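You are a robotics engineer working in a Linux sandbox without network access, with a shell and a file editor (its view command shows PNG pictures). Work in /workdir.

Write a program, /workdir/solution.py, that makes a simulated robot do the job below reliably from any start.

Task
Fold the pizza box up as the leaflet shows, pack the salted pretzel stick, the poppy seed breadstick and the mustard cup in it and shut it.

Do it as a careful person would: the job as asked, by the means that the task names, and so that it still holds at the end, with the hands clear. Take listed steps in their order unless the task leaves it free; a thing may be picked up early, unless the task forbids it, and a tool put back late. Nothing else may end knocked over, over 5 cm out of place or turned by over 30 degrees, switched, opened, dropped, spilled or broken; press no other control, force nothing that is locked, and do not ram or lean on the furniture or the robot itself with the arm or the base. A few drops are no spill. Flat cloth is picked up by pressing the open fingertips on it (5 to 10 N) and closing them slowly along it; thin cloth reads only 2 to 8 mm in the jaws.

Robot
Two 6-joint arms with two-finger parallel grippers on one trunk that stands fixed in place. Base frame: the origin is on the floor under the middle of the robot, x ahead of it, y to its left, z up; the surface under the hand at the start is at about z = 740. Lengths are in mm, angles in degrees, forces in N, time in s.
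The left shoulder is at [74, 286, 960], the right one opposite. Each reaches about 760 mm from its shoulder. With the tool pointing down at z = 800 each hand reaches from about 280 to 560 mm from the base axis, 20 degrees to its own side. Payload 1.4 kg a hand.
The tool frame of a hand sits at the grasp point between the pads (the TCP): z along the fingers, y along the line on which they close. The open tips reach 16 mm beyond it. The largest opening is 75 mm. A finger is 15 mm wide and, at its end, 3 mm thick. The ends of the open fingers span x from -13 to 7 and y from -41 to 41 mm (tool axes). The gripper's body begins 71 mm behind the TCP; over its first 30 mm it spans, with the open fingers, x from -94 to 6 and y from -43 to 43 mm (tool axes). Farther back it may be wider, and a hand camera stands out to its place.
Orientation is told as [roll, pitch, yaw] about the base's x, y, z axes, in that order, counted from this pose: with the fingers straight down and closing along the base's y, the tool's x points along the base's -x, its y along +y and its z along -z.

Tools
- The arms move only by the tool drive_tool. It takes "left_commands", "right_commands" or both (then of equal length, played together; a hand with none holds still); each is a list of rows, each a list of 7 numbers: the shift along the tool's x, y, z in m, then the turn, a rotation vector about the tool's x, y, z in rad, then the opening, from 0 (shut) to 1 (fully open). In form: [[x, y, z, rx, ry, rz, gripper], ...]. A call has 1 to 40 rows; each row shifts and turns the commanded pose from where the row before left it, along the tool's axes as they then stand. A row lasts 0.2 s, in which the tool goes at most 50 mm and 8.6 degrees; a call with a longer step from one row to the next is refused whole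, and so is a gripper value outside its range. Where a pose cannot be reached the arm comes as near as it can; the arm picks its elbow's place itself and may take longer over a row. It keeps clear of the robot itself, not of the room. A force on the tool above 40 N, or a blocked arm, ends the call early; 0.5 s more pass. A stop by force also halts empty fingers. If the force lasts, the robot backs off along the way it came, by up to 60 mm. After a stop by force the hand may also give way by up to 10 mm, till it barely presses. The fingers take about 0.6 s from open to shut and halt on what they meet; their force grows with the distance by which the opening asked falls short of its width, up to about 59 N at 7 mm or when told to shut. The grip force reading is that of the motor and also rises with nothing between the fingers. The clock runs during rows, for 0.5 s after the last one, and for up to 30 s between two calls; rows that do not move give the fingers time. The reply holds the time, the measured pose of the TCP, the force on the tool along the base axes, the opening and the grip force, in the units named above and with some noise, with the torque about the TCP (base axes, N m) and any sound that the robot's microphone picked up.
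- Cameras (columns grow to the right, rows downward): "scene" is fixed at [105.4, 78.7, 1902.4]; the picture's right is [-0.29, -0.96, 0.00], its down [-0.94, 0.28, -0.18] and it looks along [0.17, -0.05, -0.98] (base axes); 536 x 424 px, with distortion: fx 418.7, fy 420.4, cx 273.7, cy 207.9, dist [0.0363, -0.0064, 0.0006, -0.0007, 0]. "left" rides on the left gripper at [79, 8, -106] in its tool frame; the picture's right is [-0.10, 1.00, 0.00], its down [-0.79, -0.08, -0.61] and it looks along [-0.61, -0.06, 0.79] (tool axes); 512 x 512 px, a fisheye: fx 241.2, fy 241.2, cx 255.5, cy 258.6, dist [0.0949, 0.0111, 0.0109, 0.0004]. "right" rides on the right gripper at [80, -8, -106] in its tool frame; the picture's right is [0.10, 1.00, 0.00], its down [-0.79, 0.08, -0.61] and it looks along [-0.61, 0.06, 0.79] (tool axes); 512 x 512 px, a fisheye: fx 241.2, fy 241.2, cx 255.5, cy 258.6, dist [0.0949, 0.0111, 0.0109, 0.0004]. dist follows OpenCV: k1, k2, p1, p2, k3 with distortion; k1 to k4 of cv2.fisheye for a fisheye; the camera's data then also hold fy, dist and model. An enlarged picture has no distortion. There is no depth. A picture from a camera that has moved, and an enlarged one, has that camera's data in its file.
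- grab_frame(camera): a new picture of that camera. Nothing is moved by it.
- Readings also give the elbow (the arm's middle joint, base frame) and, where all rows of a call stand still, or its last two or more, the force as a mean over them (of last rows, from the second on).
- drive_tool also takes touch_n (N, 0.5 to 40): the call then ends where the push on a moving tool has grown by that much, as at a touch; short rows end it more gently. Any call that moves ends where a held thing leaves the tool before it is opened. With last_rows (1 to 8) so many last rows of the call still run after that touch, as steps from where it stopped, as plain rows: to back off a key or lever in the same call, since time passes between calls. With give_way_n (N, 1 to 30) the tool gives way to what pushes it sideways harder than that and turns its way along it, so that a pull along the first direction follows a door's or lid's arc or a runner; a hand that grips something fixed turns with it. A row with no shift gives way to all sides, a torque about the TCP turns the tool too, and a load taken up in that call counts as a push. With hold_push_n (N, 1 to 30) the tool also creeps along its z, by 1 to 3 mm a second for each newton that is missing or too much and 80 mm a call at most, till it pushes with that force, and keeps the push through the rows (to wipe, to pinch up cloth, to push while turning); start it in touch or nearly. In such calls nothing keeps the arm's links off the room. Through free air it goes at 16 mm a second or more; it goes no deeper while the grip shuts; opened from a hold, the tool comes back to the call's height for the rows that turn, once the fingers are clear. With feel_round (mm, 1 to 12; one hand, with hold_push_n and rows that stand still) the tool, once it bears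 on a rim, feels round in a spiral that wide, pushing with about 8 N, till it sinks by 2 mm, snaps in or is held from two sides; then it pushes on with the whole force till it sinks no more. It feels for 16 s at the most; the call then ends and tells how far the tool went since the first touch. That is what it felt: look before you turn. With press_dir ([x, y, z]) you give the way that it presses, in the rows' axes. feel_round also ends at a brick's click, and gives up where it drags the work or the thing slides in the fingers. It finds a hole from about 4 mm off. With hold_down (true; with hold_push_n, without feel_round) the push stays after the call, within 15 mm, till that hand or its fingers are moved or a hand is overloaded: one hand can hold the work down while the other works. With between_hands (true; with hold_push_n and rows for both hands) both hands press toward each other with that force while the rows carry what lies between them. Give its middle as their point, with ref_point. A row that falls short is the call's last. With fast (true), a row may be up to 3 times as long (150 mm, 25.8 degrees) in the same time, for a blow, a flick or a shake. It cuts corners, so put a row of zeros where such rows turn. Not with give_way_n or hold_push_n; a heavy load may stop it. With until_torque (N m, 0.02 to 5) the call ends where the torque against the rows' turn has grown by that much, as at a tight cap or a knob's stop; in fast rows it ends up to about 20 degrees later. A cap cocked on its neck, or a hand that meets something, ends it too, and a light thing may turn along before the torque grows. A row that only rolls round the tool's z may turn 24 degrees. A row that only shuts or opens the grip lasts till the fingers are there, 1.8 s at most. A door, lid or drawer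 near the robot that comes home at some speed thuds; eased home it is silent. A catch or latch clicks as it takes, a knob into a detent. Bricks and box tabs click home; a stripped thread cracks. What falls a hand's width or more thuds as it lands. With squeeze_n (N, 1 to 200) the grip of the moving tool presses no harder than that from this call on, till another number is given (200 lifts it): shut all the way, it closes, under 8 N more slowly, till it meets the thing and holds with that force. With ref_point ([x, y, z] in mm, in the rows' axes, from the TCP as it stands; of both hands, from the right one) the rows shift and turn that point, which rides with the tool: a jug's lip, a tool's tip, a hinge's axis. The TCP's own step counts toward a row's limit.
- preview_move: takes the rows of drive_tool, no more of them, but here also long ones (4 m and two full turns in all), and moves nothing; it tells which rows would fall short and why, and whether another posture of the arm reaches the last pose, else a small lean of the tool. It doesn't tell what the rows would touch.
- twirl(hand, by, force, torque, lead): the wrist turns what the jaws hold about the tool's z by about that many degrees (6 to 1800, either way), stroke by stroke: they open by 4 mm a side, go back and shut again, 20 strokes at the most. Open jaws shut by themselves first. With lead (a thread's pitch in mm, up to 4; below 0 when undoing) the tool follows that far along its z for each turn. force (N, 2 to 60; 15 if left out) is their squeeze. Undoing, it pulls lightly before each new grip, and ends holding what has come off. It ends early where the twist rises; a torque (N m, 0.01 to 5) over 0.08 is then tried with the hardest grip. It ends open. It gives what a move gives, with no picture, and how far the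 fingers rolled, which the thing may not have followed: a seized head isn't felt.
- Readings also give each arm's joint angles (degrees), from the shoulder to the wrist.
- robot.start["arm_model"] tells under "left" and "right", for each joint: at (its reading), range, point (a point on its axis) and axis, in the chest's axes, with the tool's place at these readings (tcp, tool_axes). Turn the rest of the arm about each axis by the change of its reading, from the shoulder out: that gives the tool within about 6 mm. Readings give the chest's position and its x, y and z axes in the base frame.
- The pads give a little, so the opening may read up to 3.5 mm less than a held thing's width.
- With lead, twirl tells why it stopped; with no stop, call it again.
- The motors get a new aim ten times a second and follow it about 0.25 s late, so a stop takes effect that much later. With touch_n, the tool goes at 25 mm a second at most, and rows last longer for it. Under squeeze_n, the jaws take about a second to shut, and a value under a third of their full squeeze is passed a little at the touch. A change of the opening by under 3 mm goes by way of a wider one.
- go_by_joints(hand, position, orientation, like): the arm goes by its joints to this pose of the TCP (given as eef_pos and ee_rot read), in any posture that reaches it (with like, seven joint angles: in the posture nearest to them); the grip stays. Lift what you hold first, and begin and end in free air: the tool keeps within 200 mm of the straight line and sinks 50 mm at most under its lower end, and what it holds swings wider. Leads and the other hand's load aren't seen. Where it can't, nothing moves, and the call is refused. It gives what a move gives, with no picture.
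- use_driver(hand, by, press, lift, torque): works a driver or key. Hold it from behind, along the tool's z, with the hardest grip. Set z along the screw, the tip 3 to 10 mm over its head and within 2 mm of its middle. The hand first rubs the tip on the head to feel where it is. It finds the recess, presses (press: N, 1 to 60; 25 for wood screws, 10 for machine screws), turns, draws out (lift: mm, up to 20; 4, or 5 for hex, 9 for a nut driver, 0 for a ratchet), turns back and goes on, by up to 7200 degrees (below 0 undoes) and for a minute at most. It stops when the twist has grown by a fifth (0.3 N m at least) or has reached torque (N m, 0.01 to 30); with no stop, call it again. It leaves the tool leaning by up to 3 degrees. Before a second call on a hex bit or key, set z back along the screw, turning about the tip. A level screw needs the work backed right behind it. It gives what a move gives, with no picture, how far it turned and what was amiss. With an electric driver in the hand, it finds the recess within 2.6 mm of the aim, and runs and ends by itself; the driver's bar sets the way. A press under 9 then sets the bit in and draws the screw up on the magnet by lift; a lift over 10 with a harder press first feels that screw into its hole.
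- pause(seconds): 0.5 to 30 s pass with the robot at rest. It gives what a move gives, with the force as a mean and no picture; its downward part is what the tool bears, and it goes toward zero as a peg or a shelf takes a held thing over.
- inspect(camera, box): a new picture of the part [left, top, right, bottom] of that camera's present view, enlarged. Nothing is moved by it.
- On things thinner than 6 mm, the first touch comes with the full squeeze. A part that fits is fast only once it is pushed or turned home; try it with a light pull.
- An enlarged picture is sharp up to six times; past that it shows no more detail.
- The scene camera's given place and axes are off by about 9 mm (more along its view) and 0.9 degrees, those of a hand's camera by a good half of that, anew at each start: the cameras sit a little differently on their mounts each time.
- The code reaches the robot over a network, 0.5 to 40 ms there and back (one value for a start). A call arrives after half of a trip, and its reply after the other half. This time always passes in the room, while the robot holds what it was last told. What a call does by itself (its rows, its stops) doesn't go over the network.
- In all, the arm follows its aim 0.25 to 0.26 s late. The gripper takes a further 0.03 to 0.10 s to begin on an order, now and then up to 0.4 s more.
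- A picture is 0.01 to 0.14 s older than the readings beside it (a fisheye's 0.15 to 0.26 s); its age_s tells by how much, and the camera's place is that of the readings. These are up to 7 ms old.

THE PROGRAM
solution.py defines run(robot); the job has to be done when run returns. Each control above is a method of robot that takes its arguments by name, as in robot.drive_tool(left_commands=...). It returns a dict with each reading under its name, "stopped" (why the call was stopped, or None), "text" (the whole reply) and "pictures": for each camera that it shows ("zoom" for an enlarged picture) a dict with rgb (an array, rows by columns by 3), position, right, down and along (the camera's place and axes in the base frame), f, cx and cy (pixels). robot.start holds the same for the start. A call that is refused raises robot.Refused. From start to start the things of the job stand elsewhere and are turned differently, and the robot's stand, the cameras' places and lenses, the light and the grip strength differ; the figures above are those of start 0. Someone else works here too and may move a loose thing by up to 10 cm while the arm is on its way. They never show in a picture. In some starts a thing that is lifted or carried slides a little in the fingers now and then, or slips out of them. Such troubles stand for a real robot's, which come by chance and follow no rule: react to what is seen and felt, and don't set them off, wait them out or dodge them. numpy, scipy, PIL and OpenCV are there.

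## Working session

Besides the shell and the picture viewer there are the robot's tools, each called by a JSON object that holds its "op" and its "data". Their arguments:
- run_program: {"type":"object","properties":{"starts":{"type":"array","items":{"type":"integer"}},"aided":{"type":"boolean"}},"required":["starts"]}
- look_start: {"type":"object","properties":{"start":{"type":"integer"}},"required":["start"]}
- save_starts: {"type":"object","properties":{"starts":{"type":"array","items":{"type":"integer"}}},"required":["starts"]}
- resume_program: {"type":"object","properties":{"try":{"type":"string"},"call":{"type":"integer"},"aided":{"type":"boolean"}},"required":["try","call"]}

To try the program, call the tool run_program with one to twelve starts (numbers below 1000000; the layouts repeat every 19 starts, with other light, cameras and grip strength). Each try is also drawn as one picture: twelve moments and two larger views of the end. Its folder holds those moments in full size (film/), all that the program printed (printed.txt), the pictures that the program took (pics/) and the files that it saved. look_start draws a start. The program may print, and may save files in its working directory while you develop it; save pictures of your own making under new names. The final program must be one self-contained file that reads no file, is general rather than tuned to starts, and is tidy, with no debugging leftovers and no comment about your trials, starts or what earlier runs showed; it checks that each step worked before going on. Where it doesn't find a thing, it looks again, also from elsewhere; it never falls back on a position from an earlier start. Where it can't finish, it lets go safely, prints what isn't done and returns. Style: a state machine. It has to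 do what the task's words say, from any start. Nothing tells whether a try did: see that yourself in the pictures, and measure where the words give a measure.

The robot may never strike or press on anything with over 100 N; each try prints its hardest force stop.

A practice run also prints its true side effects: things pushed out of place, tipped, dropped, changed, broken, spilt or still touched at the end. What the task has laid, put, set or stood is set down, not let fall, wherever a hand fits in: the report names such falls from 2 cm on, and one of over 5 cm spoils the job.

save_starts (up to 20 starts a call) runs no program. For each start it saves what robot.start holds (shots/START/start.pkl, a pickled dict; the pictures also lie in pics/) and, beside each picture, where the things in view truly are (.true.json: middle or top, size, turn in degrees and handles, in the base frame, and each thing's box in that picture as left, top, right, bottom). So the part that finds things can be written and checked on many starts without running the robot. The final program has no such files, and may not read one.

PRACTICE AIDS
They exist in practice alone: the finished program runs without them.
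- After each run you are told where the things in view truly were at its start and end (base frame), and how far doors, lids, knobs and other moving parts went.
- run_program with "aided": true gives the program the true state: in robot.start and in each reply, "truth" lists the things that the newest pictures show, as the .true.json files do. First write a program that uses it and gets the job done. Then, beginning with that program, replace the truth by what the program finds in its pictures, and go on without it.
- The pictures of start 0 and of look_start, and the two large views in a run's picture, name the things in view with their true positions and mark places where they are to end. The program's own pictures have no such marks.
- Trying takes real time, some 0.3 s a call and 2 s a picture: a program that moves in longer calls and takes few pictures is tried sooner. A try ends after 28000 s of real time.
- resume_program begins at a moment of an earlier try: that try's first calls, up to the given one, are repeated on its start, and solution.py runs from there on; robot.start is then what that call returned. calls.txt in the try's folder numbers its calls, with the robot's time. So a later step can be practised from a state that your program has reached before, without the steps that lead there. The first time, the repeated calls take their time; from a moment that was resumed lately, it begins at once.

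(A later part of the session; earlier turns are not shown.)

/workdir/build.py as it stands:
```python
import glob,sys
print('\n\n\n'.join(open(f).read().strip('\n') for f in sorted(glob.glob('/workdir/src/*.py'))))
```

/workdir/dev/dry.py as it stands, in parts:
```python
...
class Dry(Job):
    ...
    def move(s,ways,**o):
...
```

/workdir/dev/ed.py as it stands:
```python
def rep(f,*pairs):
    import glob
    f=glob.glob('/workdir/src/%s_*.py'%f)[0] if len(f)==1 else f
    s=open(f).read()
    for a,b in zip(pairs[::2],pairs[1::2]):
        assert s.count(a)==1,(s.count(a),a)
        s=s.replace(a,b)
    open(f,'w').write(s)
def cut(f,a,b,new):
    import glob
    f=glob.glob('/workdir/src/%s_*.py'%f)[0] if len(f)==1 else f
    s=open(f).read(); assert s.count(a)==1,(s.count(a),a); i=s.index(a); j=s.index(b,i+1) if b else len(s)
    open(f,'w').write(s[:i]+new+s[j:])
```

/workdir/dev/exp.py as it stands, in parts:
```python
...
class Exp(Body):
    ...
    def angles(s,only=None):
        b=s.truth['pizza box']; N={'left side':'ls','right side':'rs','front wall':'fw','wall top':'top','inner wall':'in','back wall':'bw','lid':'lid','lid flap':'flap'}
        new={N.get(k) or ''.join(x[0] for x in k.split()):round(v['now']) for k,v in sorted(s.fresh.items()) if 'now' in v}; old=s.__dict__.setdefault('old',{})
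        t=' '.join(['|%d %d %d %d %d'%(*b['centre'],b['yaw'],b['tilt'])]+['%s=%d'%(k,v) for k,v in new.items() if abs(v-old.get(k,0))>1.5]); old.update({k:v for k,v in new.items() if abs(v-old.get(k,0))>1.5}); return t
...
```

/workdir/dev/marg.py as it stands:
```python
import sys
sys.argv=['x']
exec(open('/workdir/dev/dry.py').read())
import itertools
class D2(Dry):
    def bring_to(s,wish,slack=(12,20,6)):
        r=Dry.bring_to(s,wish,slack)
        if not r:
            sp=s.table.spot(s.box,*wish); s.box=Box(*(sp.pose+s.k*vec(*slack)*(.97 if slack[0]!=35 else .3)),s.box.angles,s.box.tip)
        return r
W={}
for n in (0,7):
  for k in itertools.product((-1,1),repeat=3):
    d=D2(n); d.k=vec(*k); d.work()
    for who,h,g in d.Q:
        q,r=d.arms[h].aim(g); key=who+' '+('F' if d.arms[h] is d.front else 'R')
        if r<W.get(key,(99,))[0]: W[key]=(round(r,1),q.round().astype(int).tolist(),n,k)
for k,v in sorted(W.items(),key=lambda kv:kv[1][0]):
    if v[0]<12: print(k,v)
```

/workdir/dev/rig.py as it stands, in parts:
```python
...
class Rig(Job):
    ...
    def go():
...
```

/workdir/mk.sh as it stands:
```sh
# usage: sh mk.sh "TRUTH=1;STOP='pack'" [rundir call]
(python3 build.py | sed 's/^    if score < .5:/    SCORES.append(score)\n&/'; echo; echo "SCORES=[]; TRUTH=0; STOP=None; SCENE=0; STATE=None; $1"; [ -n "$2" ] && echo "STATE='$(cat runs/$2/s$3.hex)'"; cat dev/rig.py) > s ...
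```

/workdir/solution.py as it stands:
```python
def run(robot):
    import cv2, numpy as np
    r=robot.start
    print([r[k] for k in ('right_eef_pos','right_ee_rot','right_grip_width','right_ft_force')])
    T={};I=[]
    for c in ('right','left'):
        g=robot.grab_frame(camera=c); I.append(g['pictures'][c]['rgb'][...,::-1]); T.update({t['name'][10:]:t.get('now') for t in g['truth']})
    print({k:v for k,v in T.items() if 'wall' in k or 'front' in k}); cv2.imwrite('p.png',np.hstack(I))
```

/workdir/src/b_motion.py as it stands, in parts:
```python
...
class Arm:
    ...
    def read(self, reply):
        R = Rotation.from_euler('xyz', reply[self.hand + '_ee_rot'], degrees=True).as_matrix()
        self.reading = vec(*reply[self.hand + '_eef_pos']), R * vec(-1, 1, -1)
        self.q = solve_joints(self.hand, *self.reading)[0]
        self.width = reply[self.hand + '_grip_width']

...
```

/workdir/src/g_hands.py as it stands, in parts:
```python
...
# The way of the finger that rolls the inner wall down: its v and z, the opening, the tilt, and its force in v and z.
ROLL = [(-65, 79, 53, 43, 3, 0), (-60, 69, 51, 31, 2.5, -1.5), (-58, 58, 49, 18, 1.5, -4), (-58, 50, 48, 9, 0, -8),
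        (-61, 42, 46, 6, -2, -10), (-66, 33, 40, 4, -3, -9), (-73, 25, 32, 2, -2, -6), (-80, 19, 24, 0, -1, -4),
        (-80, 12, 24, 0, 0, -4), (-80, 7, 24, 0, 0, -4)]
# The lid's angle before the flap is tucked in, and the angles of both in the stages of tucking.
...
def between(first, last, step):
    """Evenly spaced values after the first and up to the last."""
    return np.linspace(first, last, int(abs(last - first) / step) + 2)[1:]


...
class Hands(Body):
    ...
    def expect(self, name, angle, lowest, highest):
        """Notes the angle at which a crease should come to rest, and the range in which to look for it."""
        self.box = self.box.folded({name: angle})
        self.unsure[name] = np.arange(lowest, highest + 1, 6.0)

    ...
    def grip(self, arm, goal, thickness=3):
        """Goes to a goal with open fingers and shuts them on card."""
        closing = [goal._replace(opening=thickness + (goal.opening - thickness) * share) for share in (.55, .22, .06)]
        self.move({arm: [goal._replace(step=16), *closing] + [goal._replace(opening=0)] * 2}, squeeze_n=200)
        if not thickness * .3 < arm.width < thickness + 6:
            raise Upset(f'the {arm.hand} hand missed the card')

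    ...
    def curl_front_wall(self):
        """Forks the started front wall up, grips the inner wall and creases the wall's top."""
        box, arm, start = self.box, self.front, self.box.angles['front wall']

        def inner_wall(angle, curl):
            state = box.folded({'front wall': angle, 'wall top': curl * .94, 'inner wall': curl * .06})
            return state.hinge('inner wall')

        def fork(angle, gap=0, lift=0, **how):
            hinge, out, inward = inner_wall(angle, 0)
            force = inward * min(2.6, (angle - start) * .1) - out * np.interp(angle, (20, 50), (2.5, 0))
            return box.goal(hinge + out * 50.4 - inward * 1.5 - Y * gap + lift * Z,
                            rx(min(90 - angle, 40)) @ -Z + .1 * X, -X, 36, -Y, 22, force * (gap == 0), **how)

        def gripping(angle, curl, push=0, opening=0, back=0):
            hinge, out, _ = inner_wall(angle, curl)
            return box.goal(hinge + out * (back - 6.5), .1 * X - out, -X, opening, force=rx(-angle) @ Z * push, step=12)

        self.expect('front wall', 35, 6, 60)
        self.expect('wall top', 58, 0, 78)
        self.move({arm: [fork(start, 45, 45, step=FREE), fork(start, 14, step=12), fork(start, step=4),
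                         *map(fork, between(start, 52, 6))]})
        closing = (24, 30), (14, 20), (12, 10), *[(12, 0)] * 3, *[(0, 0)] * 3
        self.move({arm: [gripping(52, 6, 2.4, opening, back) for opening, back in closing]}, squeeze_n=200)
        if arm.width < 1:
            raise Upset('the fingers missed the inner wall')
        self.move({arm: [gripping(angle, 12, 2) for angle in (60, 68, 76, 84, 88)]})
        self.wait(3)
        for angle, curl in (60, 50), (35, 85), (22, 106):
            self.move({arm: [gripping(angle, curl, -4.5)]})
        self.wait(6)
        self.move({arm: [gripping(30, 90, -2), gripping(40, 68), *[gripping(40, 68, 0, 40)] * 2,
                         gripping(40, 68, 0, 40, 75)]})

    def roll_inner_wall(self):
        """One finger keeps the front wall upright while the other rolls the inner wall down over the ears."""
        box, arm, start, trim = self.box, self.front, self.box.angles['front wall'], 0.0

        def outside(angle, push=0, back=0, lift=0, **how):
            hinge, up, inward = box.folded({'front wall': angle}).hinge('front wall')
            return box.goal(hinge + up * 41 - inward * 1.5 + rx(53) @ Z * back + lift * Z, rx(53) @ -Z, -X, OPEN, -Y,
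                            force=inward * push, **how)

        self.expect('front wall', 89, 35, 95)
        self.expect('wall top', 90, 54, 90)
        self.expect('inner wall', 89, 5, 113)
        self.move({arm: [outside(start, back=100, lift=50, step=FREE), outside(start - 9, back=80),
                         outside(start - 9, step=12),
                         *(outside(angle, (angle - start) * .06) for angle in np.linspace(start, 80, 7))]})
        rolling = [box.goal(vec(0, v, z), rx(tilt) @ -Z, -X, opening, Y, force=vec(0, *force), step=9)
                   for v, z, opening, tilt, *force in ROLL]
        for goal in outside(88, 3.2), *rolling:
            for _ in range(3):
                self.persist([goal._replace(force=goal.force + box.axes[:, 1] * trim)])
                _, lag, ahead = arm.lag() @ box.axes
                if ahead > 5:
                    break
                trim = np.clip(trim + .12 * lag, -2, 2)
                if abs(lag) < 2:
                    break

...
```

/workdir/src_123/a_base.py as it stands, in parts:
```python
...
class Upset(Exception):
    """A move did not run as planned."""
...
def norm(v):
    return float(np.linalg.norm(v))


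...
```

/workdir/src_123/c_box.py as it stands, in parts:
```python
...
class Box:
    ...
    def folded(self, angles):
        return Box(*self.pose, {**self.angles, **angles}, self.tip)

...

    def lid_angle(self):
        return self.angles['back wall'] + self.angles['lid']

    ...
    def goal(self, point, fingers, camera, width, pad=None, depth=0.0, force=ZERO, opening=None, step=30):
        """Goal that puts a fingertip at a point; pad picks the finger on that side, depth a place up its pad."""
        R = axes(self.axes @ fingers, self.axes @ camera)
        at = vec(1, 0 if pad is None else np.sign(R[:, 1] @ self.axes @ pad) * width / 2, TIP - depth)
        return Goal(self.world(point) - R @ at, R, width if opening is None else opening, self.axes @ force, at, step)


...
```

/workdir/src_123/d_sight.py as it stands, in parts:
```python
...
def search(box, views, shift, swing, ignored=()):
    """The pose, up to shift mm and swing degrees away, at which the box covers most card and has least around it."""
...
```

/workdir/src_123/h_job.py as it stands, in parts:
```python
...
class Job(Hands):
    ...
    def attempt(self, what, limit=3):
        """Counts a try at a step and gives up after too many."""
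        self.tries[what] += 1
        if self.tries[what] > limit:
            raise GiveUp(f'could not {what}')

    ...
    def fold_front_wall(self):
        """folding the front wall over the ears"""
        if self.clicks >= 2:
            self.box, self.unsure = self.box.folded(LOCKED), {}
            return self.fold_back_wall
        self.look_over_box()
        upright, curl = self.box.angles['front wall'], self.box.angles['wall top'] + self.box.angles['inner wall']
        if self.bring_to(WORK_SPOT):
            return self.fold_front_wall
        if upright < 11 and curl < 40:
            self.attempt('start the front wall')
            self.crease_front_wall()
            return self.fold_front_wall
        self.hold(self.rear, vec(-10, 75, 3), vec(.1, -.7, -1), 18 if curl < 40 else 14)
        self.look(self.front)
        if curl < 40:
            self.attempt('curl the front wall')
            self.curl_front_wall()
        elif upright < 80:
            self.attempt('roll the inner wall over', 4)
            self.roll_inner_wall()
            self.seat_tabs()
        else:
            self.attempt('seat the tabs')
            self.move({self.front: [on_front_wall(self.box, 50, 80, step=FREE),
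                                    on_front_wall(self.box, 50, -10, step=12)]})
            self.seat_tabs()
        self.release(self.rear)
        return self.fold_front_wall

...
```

```bash
cd /workdir && python3 -c "
import cv2,numpy as np
cv2.imwrite('m.png',np.vstack([cv2.imread(f'runs/{r}_start128/p.png')[40:360] for r in (126,127)]))"
cat > dev/curlstat.py <<'EOF'
import glob,re,sys
for f in sorted(glob.glob('/workdir/runs/*/log.txt')):
    if int(f.split('/')[-2][:3])<int(sys.argv[1]): continue
    L=open(f).read().split('\n'); st={}; cur=[]; ro=[]
    for l in L:
        for k,v in re.findall(r'\b(top|in|fw)=(-?\d+)',l.split('|')[-1] if 'look' in l else l): st[k]=int(v)
        if 'curl_fro' in l: cur.append((st.get('fw'),st.get('top'),re.search(r'L\(.*?\) F\(.*?\)',l)[0]))
        if 'roll_inn' in l: ro.append((st.get('fw'),st.get('top'),re.search(r'[lr]\(-?\d+ (.*?)\)',l)[1]))
    if len(cur)>6 and len(ro)>8: print(f.split('/')[-2][:3],f.split('start')[1][:-8],cur[5],cur[6][:2],ro[1][:2],' '.join('%s:%s'%(r[2].replace(' ',','),r[1]) for r in ro[2:8]))
EOF
python3 dev/curlstat.py 86 | tr -d "'" | tail -36
```

```text
086 22 (35, 86, L(-3 -3 -10) F(0 -3 -7)) (40, 50) (86, 47) -63,82:47 -62,82:47 -62,82:49 -58,71:62 -56,61:70 -56,61:70
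086 29 (30, 91, L(1 -2 -8) F(0 -2 -6)) (38, 52) (89, 47) -64,83:49 -58,72:61 -57,63:68 -57,50:84 -58,46:84 -58,46:84
086 32 (21, 101, L(-1 1 -1) F(0 -1 -4)) (35, 58) (86, 52) -64,80:52 -58,71:62 -58,71:62 -58,71:62 -55,62:71 -55,61:71Traceback (most recent call last):
  File "/workdir/dev/curlstat.py", line 8, in <module>
    if 'roll_inn' in l: ro.append((st.get('fw'),st.get('top'),re.search(r'[lr]\(-?\d+ (.*?)\)',l)[1]))
                                                              ~~~~~~~~~~~~~~~~~~~~~~~~~~~~~~~~~~~^^^
TypeError: 'NoneType' object is not subscriptable
```

View /workdir/m.png

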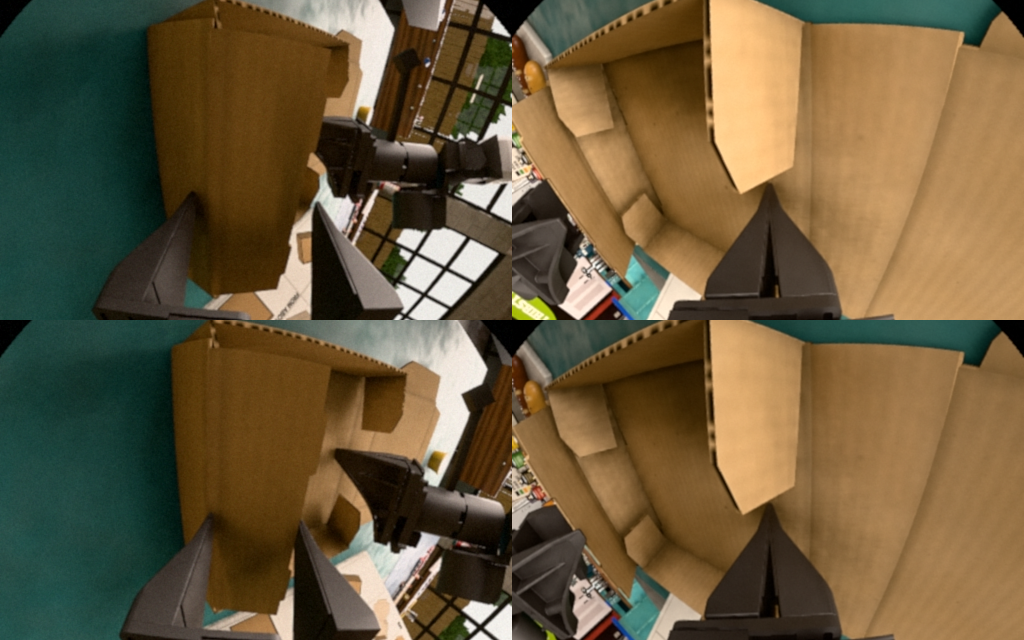

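```bash
cd /workdir && cat > e.py <<'EOF'
exec(open('dev/ed.py').read())
rep('g', """ROLL = [(-65, 79, 53, 43, 3, 0), (-60, 69, 51, 31, 2.5, -1.5), (-58, 58, 49, 18, 1.5, -4), (-58, 50, 48, 9, 0, -8),
        (-61, 42, 46, 6, -2, -10), (-66, 33, 40, 4, -3, -9), (-73, 25, 32, 2, -2, -6), (-80, 19, 24, 0, -1, -4),
        (-80, 12, 24, 0, 0, -4), (-80, 7, 24, 0, 0, -4)]""",
"""ROLL = [(-71, 89, 58, 56, 3.2, 0), (-65, 79, 53, 43, 3, 0), (-60, 69, 51, 31, 2.5, -1.5), (-58, 58, 49, 18, 1.5, -4),
        (-58, 50, 48, 9, 0, -8), (-61, 42, 46, 6, -2, -10), (-66, 33, 40, 4, -3, -9), (-73, 25, 32, 2, -2, -6),
        (-80, 19, 24, 0, -1, -4), (-80, 12, 24, 0, 0, -4), (-80, 7, 24, 0, 0, -4)]""",
"""        def outside(angle, push=0, back=0, lift=0, **how):
            hinge, up, inward = box.folded({'front wall': angle}).hinge('front wall')
            return box.goal(hinge + up * 41 - inward * 1.5 + rx(53) @ Z * back + lift * Z, rx(53) @ -Z, -X, OPEN, -Y,
                            force=inward * push, **how)
""", """        def outside(angle, push=0, back=0, lift=0, **how):
            hinge, up, inward = box.folded({'front wall': angle}).hinge('front wall')
            fingers = rx(np.interp(angle, (50, 80), (53, 59))) @ -Z
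            return box.goal(hinge + up * 41 - inward * 1.5 - fingers * back + lift * Z, fingers, -X, OPEN, -Y,
                            force=inward * push, **how)
""",
"self.expect('wall top', 90, 54, 90)", "self.expect('wall top', 90, 30, 90)",
'''"""Forks the started front wall up, grips the inner wall and creases the wall's top."""
        box, arm, start = self.box, self.front, self.box.angles['front wall']
''', '''"""Forks the started front wall up where it lies low, grips the inner wall and creases the wall's top."""
        box, arm, start = self.box, self.front, self.box.angles['front wall']
''',
"""        self.move({arm: [fork(start, 45, 45, step=FREE), fork(start, 14, step=12), fork(start, step=4),
                         *map(fork, between(start, 52, 6))]})
        closing = (24, 30), (14, 20), (12, 10), *[(12, 0)] * 3, *[(0, 0)] * 3
        self.move({arm: [gripping(52, 6, 2.4, opening, back) for opening, back in closing]}, squeeze_n=200)
        if arm.width < 1:
            raise Upset('the fingers missed the inner wall')
""", """        if start + box.curl() > 55:
            self.go({arm: gripping(start, box.curl(), 0, 45, 90)})
            self.grip(arm, gripping(start, box.curl(), 0, 30))
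        else:
            self.move({arm: [fork(start, 45, 45, step=FREE), fork(start, 14, step=12), fork(start, step=4),
                             *map(fork, between(start, 52, 6))]})
            closing = (24, 30), (14, 20), (12, 10), *[(12, 0)] * 3, *[(0, 0)] * 3
            self.move({arm: [gripping(52, 6, 2.4, opening, back) for opening, back in closing]}, squeeze_n=200)
            if arm.width < 1:
                raise Upset('the fingers missed the inner wall')
""",
"""            self.move({arm: [gripping(angle, curl, -4.5)]})
""", """            self.move({arm: [gripping(angle, curl, -4.5)]})
        self.move({arm: [gripping(22, 106, -4 - np.clip(norm(arm.lag()) / 3.5, .5, 3))]})
""")
rep('c', """    def lid_angle(self):""", """    def curl(self):
        return self.angles['wall top'] + self.angles['inner wall']

    def lid_angle(self):""")
rep('h', "upright, curl = self.box.angles['front wall'], self.box.angles['wall top'] + self.box.angles['inner wall']",
 "upright, curled = self.box.angles['front wall'], self.box.curl() > 45",
 "if upright < 11 and curl < 40:", "if upright < 11 and not curled:",
 "18 if curl < 40 else 14", "14 if curled else 18",
 """        if curl < 40:
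            self.attempt('curl the front wall')""", """        if not curled:
            self.attempt('curl the front wall', 5)""")
EOF
python3 e.py && python3 dev/dry.py 2>&1 | grep -v "{}" | grep -v "{'sight_from .': ([^)]*)}"; python3 dev/marg.py | head -3; sh mk.sh "HOOK='sprung(s)';STOP='fold_back_wall'" 125_start128 303
```

```text
roll_inner_wall F (np.float64(0.1), [15, 47, 69, 88, -49, -32], 7, (1, 1, -1))
sweep_over F (1.4, [24, 70, 33, 79, 25, 67], 0, (1, 1, 1))
look_over_box R (2.0, [-6, 38, 36, 86, -19, -6], 0, (1, 1, -1))
```

{"op": "resume_program", "data": {"try": "123_start128", "call": 379, "aided": true}}

```text
start 128: the program ran to its end; ended at 510 s after 88 calls; force stops 0; side effects: none; picture: runs/128_start128/film.png
truly, at the start (base frame, mm): pizza box middle [302.0, -114.0, 741.0], turned -3.0 degrees; salted pretzel stick middle [287.0, -486.0, 766.0], turned 143.0 degrees; pizza box inside top [302.0, -113.0, 743.0], turned -3.0 degrees; poppy seed breadstick middle [332.0, -432.0, 766.0], turned 138.0 degrees; mustard cup middle [400.0, 386.0, 755.0], turned -14.0 degrees; pizza box wall top middle [295.0, -270.0, 741.0], turned to -0.0 degrees (shut 90.0, open 0.0); pizza box inner wall middle [293.0, -299.0, 741.0], turned to 0.0 degrees (shut 90.0, open 0.0); pizza box front wall middle [296.0, -241.0, 741.0], turned to -0.0 degrees (shut 90.0, open 0.0); pizza box back wall middle [307.0, 13.0, 741.0], turned to -0.0 degrees (shut 90.0, open 0.0); pizza box left back ear middle [186.0, 18.0, 741.0], turned to 0.0 degrees (shut 90.0, open 0.0); pizza box left front ear middle [174.0, -236.0, 741.0], turned to -0.0 degrees (shut 90.0, open 0.0); pizza box left side middle [180.0, -109.0, 741.0],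 turned to 0.0 degrees (shut 90.0, open 0.0); pizza box right front ear middle [418.0, -247.0, 741.0], turned to -0.0 degrees (shut 90.0, open 0.0); pizza box right back ear middle [429.0, 7.0, 741.0], turned to 0.0 degrees (shut 90.0, open 0.0); pizza box lid middle [313.0, 135.0, 741.0], turned to 0.0 degrees (shut 90.0, open 0.0); pizza box right side middle [424.0, -120.0, 741.0], turned to 0.0 degrees (shut 90.0, open 0.0)
truly, at the end (base frame, mm): pizza box middle [394.0, -72.0, 741.0], turned 3.0 degrees; salted pretzel stick middle [287.0, -486.0, 766.0], turned 143.0 degrees; pizza box inside top [394.0, -70.0, 743.0], turned 3.0 degrees; poppy seed breadstick middle [332.0, -432.0, 766.0], turned 138.0 degrees; mustard cup middle [400.0, 386.0, 755.0], turned -14.0 degrees; pizza box wall top middle [399.0, -170.0, 793.0], turned to 88.5 degrees (shut 90.0, open 0.0); pizza box left back ear middle [321.0, 23.0, 767.0], turned to 89.6 degrees (shut 90.0, open 0.0); pizza box inner wall middle [399.0, -166.0, 768.0], turned to 90.7 degrees (shut 90.0, open 0.0); pizza box front wall middle [399.0, -173.0, 767.0], turned to 89.4 degrees (shut 90.0, open 0.0); pizza box back wall middle [388.0, 55.0, 742.0], turned to 0.0 degrees (shut 90.0, open 0.0); pizza box right back ear middle [458.0, 26.0, 767.0], turned to 98.1 degrees (shut 90.0, open 0.0); pizza box right front ear middle [466.0, -167.0, 767.0], turned to 89.6 degrees (shut 90.0, open 0.0); pizza box left front ear middle [331.0, -173.0, 767.0], turned to 89.6 degrees (shut 90.0, open 0.0); pizza box left side middle [297.0, -77.0, 767.0], turned to 89.1 degrees (shut 90.0, open 0.0); pizza box right side middle [491.0, -67.0, 767.0], turned to 89.1 degrees (shut 90.0, open 0.0); pizza box lid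 middle [382.0, 177.0, 742.0], turned to -0.0 degrees (shut 90.0, open 0.0)
truly, parts that move: pizza box wall top turns from 90 (shut) to 0 (open) degrees: -0 at the start, -0 to 98.9 on the way, 88.5 at the end; pizza box inner wall turns from 90 (shut) to 0 (open) degrees: 0 at the start, -3 to 110 on the way, 90.7 at the end; pizza box front wall turns from 90 (shut) to 0 (open) degrees: -0 at the start, -0 to 91.9 on the way, 89.4 at the end; pizza box back wall turns from 90 (shut) to 0 (open) degrees: -0 at the start, -0 to 0.2 on the way, 0 at the end; pizza box left back ear turns from 90 (shut) to 0 (open) degrees: 0 at the start, 0 to 89.7 on the way, 89.6 at the end; pizza box left front ear turns from 90 (shut) to 0 (open) degrees: -0 at the start, -0 to 108.8 on the way, 89.6 at the end; pizza box left side turns from 90 (shut) to 0 (open) degrees: 0 at the start, 0 to 91.6 on the way, 89.1 at the end; pizza box right front ear turns from 90 (shut) to 0 (open) degrees: -0 at the start, -0 to 104.5 on the way, 89.6 at the end
dict_values([3]) t 510 cpu 4 clicks 2
```

```bash
cd /workdir && cut -c1-150 runs/128_start128/log.txt | head -60
```

```text
== fold_front_wall 305 t=420
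 look 309 [394.1 -64.7 3.6] fw=38 top=34 in=1 ERR [0.1 6.7 0.8] top+3 ffe-3 | top=31 fw=40 nbe=90 nfe=81 ns=77 ffe=83 fbe=98 fs=80 box=(394, -71, 3, 0
 311 hold l(-11 74 5) L(1 1 -2) F(0 0 -19)20 w0.0 
 look 312 [393.4 -64.8 3.7] ERR [-0.6 6.6 0.9] top+3 ffe-3 | 
 316 grip r(-1 -139 32) L(1 -3 1) F(0 -1 0)2 w3.5 H20 top=36 in=-3
 318 curl_fro r(-2 -102 49) L(2 -1 4) F(0 2 2)8 w2.6 H20 top=11 fw=91 nfe=92 ffe=92
 321 curl_fro r(-2 -124 46) L(2 -4 0) F(0 -4 -2)3 w3.5 H20 top=47 fw=67 nfe=83 ffe=84
 323 curl_fro r(-1 -143 33) L(1 0 -2) F(0 -3 -4)7 w2.6 H20 top=82 in=0 fw=37
 325 curl_fro r(-1 -146 27) L(1 -3 -5) F(1 -2 -5)8 w2.6 H19 top=95 in=4 fw=28
 327 curl_fro r(-1 -148 25) L(1 -1 -3) F(1 -2 -6)8 w2.2 H17 top=98 fw=25
 330 curl_fro r(-1 -118 107) L(1 0 -1) F(0 0 0)2 w40.3 H20 top=57 in=1 fw=38
 332 release l(-9 72 81) L(-1 2 -1) F(0 0 0)4 w0.0 
== fold_front_wall 332 t=456
 look 336 [393.9 -65.6 3.6] fw=35 top=60 ERR [0.1 6. 0.8] top+3 fw-3 ffe-3 | 
 338 hold l(-12 74 5) L(2 1 -2) F(0 0 -14)15 w0.0 
 look 339 [394.5 -66.7 3.4] ERR [0.7 4.9 0.6] top+3 fw-3 ffe-3 | 
 341 roll_inn r(-3 -109 42) L(3 -1 0) F(0 3 0)6 w74.9 H16 fw=82 nfe=90 ffe=88
 343 roll_inn r(-3 -103 43) L(3 -1 0) F(0 3 0)7 w74.9 H17 top=51 fw=90 nfe=100 ffe=98
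 345 roll_inn r(-2 -69 90) L(2 -2 -1) F(0 2 0)5 w57.9 H16 nfe=103 ffe=101
 347 roll_inn r(-2 -64 78) L(2 -1 1) F(0 2 0)4 w53.1 H16 top=55
 349 roll_inn r(-2 -57 70) L(2 -3 -1) F(0 1 -1)2 w51.2 H16 top=64 in=4 fw=92 nfe=108 ns=81 ffe=104 fs=82
 351 roll_inn r(-2 -57 70) L(2 -2 -1) F(0 1 -1)2 w51.2 H16 
 353 roll_inn r(-2 -58 70) L(2 -2 -1) F(0 1 -1)2 w51.2 H16 nfe=106
 355 roll_inn r(-2 -57 60) L(2 -1 -2) F(0 0 -5)6 w49.0 H16 top=74 in=9 nfe=109 ns=85 fs=86
 357 roll_inn r(-1 -59 47) L(1 2 3) F(0 -1 -7)7 w49.0 H15 top=91 in=12 fw=88 nfe=103 ns=92 ffe=98 fs=91
 359 roll_inn r(-1 -60 47) L(1 -1 -5) F(0 -3 -13)12 w46.4 H15 in=14
 361 roll_inn r(-1 -62 46) L(1 -3 -13) F(0 -3 -15)15 w42.6 H15 top=89 in=18
 363 roll_inn r(-1 -62 45) L(1 -3 -12) F(0 -4 -15)16 w42.2 H16 nfe=101
 365 roll_inn r(-1 -62 45) L(1 -3 -12) F(0 -4 -15)14 w42.2 H16 in=20
 367 roll_inn r(-1 -70 42) L(1 -2 -17) F(0 -3 -14)13 w33.6 H16 top=78 in=42 nfe=98 ffe=91 fs=88
 369 roll_inn r(-1 -81 20) L(1 1 -1) F(0 -3 -6)5 w24.6 H17 top=95 in=64 nfe=90 ns=90 fs=90
 371 roll_inn r(-1 -78 8) L(1 0 4) F(0 -2 -3)9 w27.2 H15 
 373 roll_inn r(0 -79 8) L(0 -1 -1) F(0 -2 -5)9 w25.6 H15 
 375 seat_tab r(-1 -102 9) L(1 -1 2) F(0 0 0)3 w8.6 H17 top=70 in=110 fw=90 ns=88 fs=88
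 378 seat_tab r(1 -98 12) L(-1 0 -1) F(0 0 -1)1 w8.3 H16 
 380 seat_tab r(1 -99 11) L(-1 1 0) F(0 -5 -5)7 w8.3 H16 
 382 seat_tab r(0 -95 3) L(0 2 6) F(0 -6 -1)8 w31.0 H16 top=79 in=101
 384 seat_tab r(1 -96 81) L(-1 -2 -1) F(0 0 -1)3 w74.9 H17 
 !! 386 ['heard: click, click']
 386 hold r(-1 -97 55) L(1 -2 0) F(0 0 -20)22 w0.0 H16 top=84 in=95
 389 release r(0 -94 105) L(0 -2 -1) F(0 0 -1)1 w0.0 H17 top=88 in=91
 391 release l(-13 75 81) L(1 0 -1) F(0 0 -1)4 w0.0 
== fold_front_wall 391 t=510
```

```bash
cd /workdir && sh mk.sh "SCENE=0;STOP=None"; cat dev/sum.py
```

```text
# summary of logs: sum.py runprefix
import sys,re,glob,numpy as np
for d in sorted(glob.glob(f'/workdir/runs/{sys.argv[1]}*')):
    L=open(d+'/log.txt').read().split('\n'); out=[]; E=[]; ang={}; st=''
    for l in L:
        m=re.search(r'look (\d+) .*ERR \[(.*?)\]',l)
        if m: E.append(list(map(float,m[2].split())))
    off=np.median(E,0) if E else 0
    for l in L:
        tail=l.split('|')[-1] if 'look' in l else l
        ang.update(re.findall(r'(\w+)=(-?\d+)',tail))
        if l.startswith('=='): st=l.split()[1].replace('fold_','')[:5]; out.append(st if not out or st not in out else '+')
        elif l.startswith('UPSET'): out.append('<%s>'%l[6:70])
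        elif '!!' in l and 'click' not in l: out.append('<%s>'%l[4:90])
        elif 'click' in l: out.append('c'*l.count('click'))
        elif l.startswith(' thing'):
            if ' None ' in l or float(re.search(r' (\d\.\d\d) ',l)[1])<.7: out.append('(%s)'%l[1:32])
        elif 'ERR' in l:
            m=re.search(r'look (\d+) \[.*?\](.*)ERR \[(.*?)\](.*)\|',l); e=np.array(list(map(float,m[3].split())))-off
            bad=[k+v for k,v in re.findall(r'(\w+)([+-]\d+)',m[4]) if k+'=' in m[2] and abs(int(v))>6]
            if bad or abs(e*(1,1,2.5)).max()>3.5: out.append('(%s %s %s)'%(m[1],e.round().astype(int),' '.join(bad)))
    print(d.split('/')[-1],re.sub(' +',' ',' '.join(out)).replace(' +','+'),'END',*('%s=%s'%(k,ang.get(k)) for k in('top','in','bw','lid','flap','nW','fW')))
```

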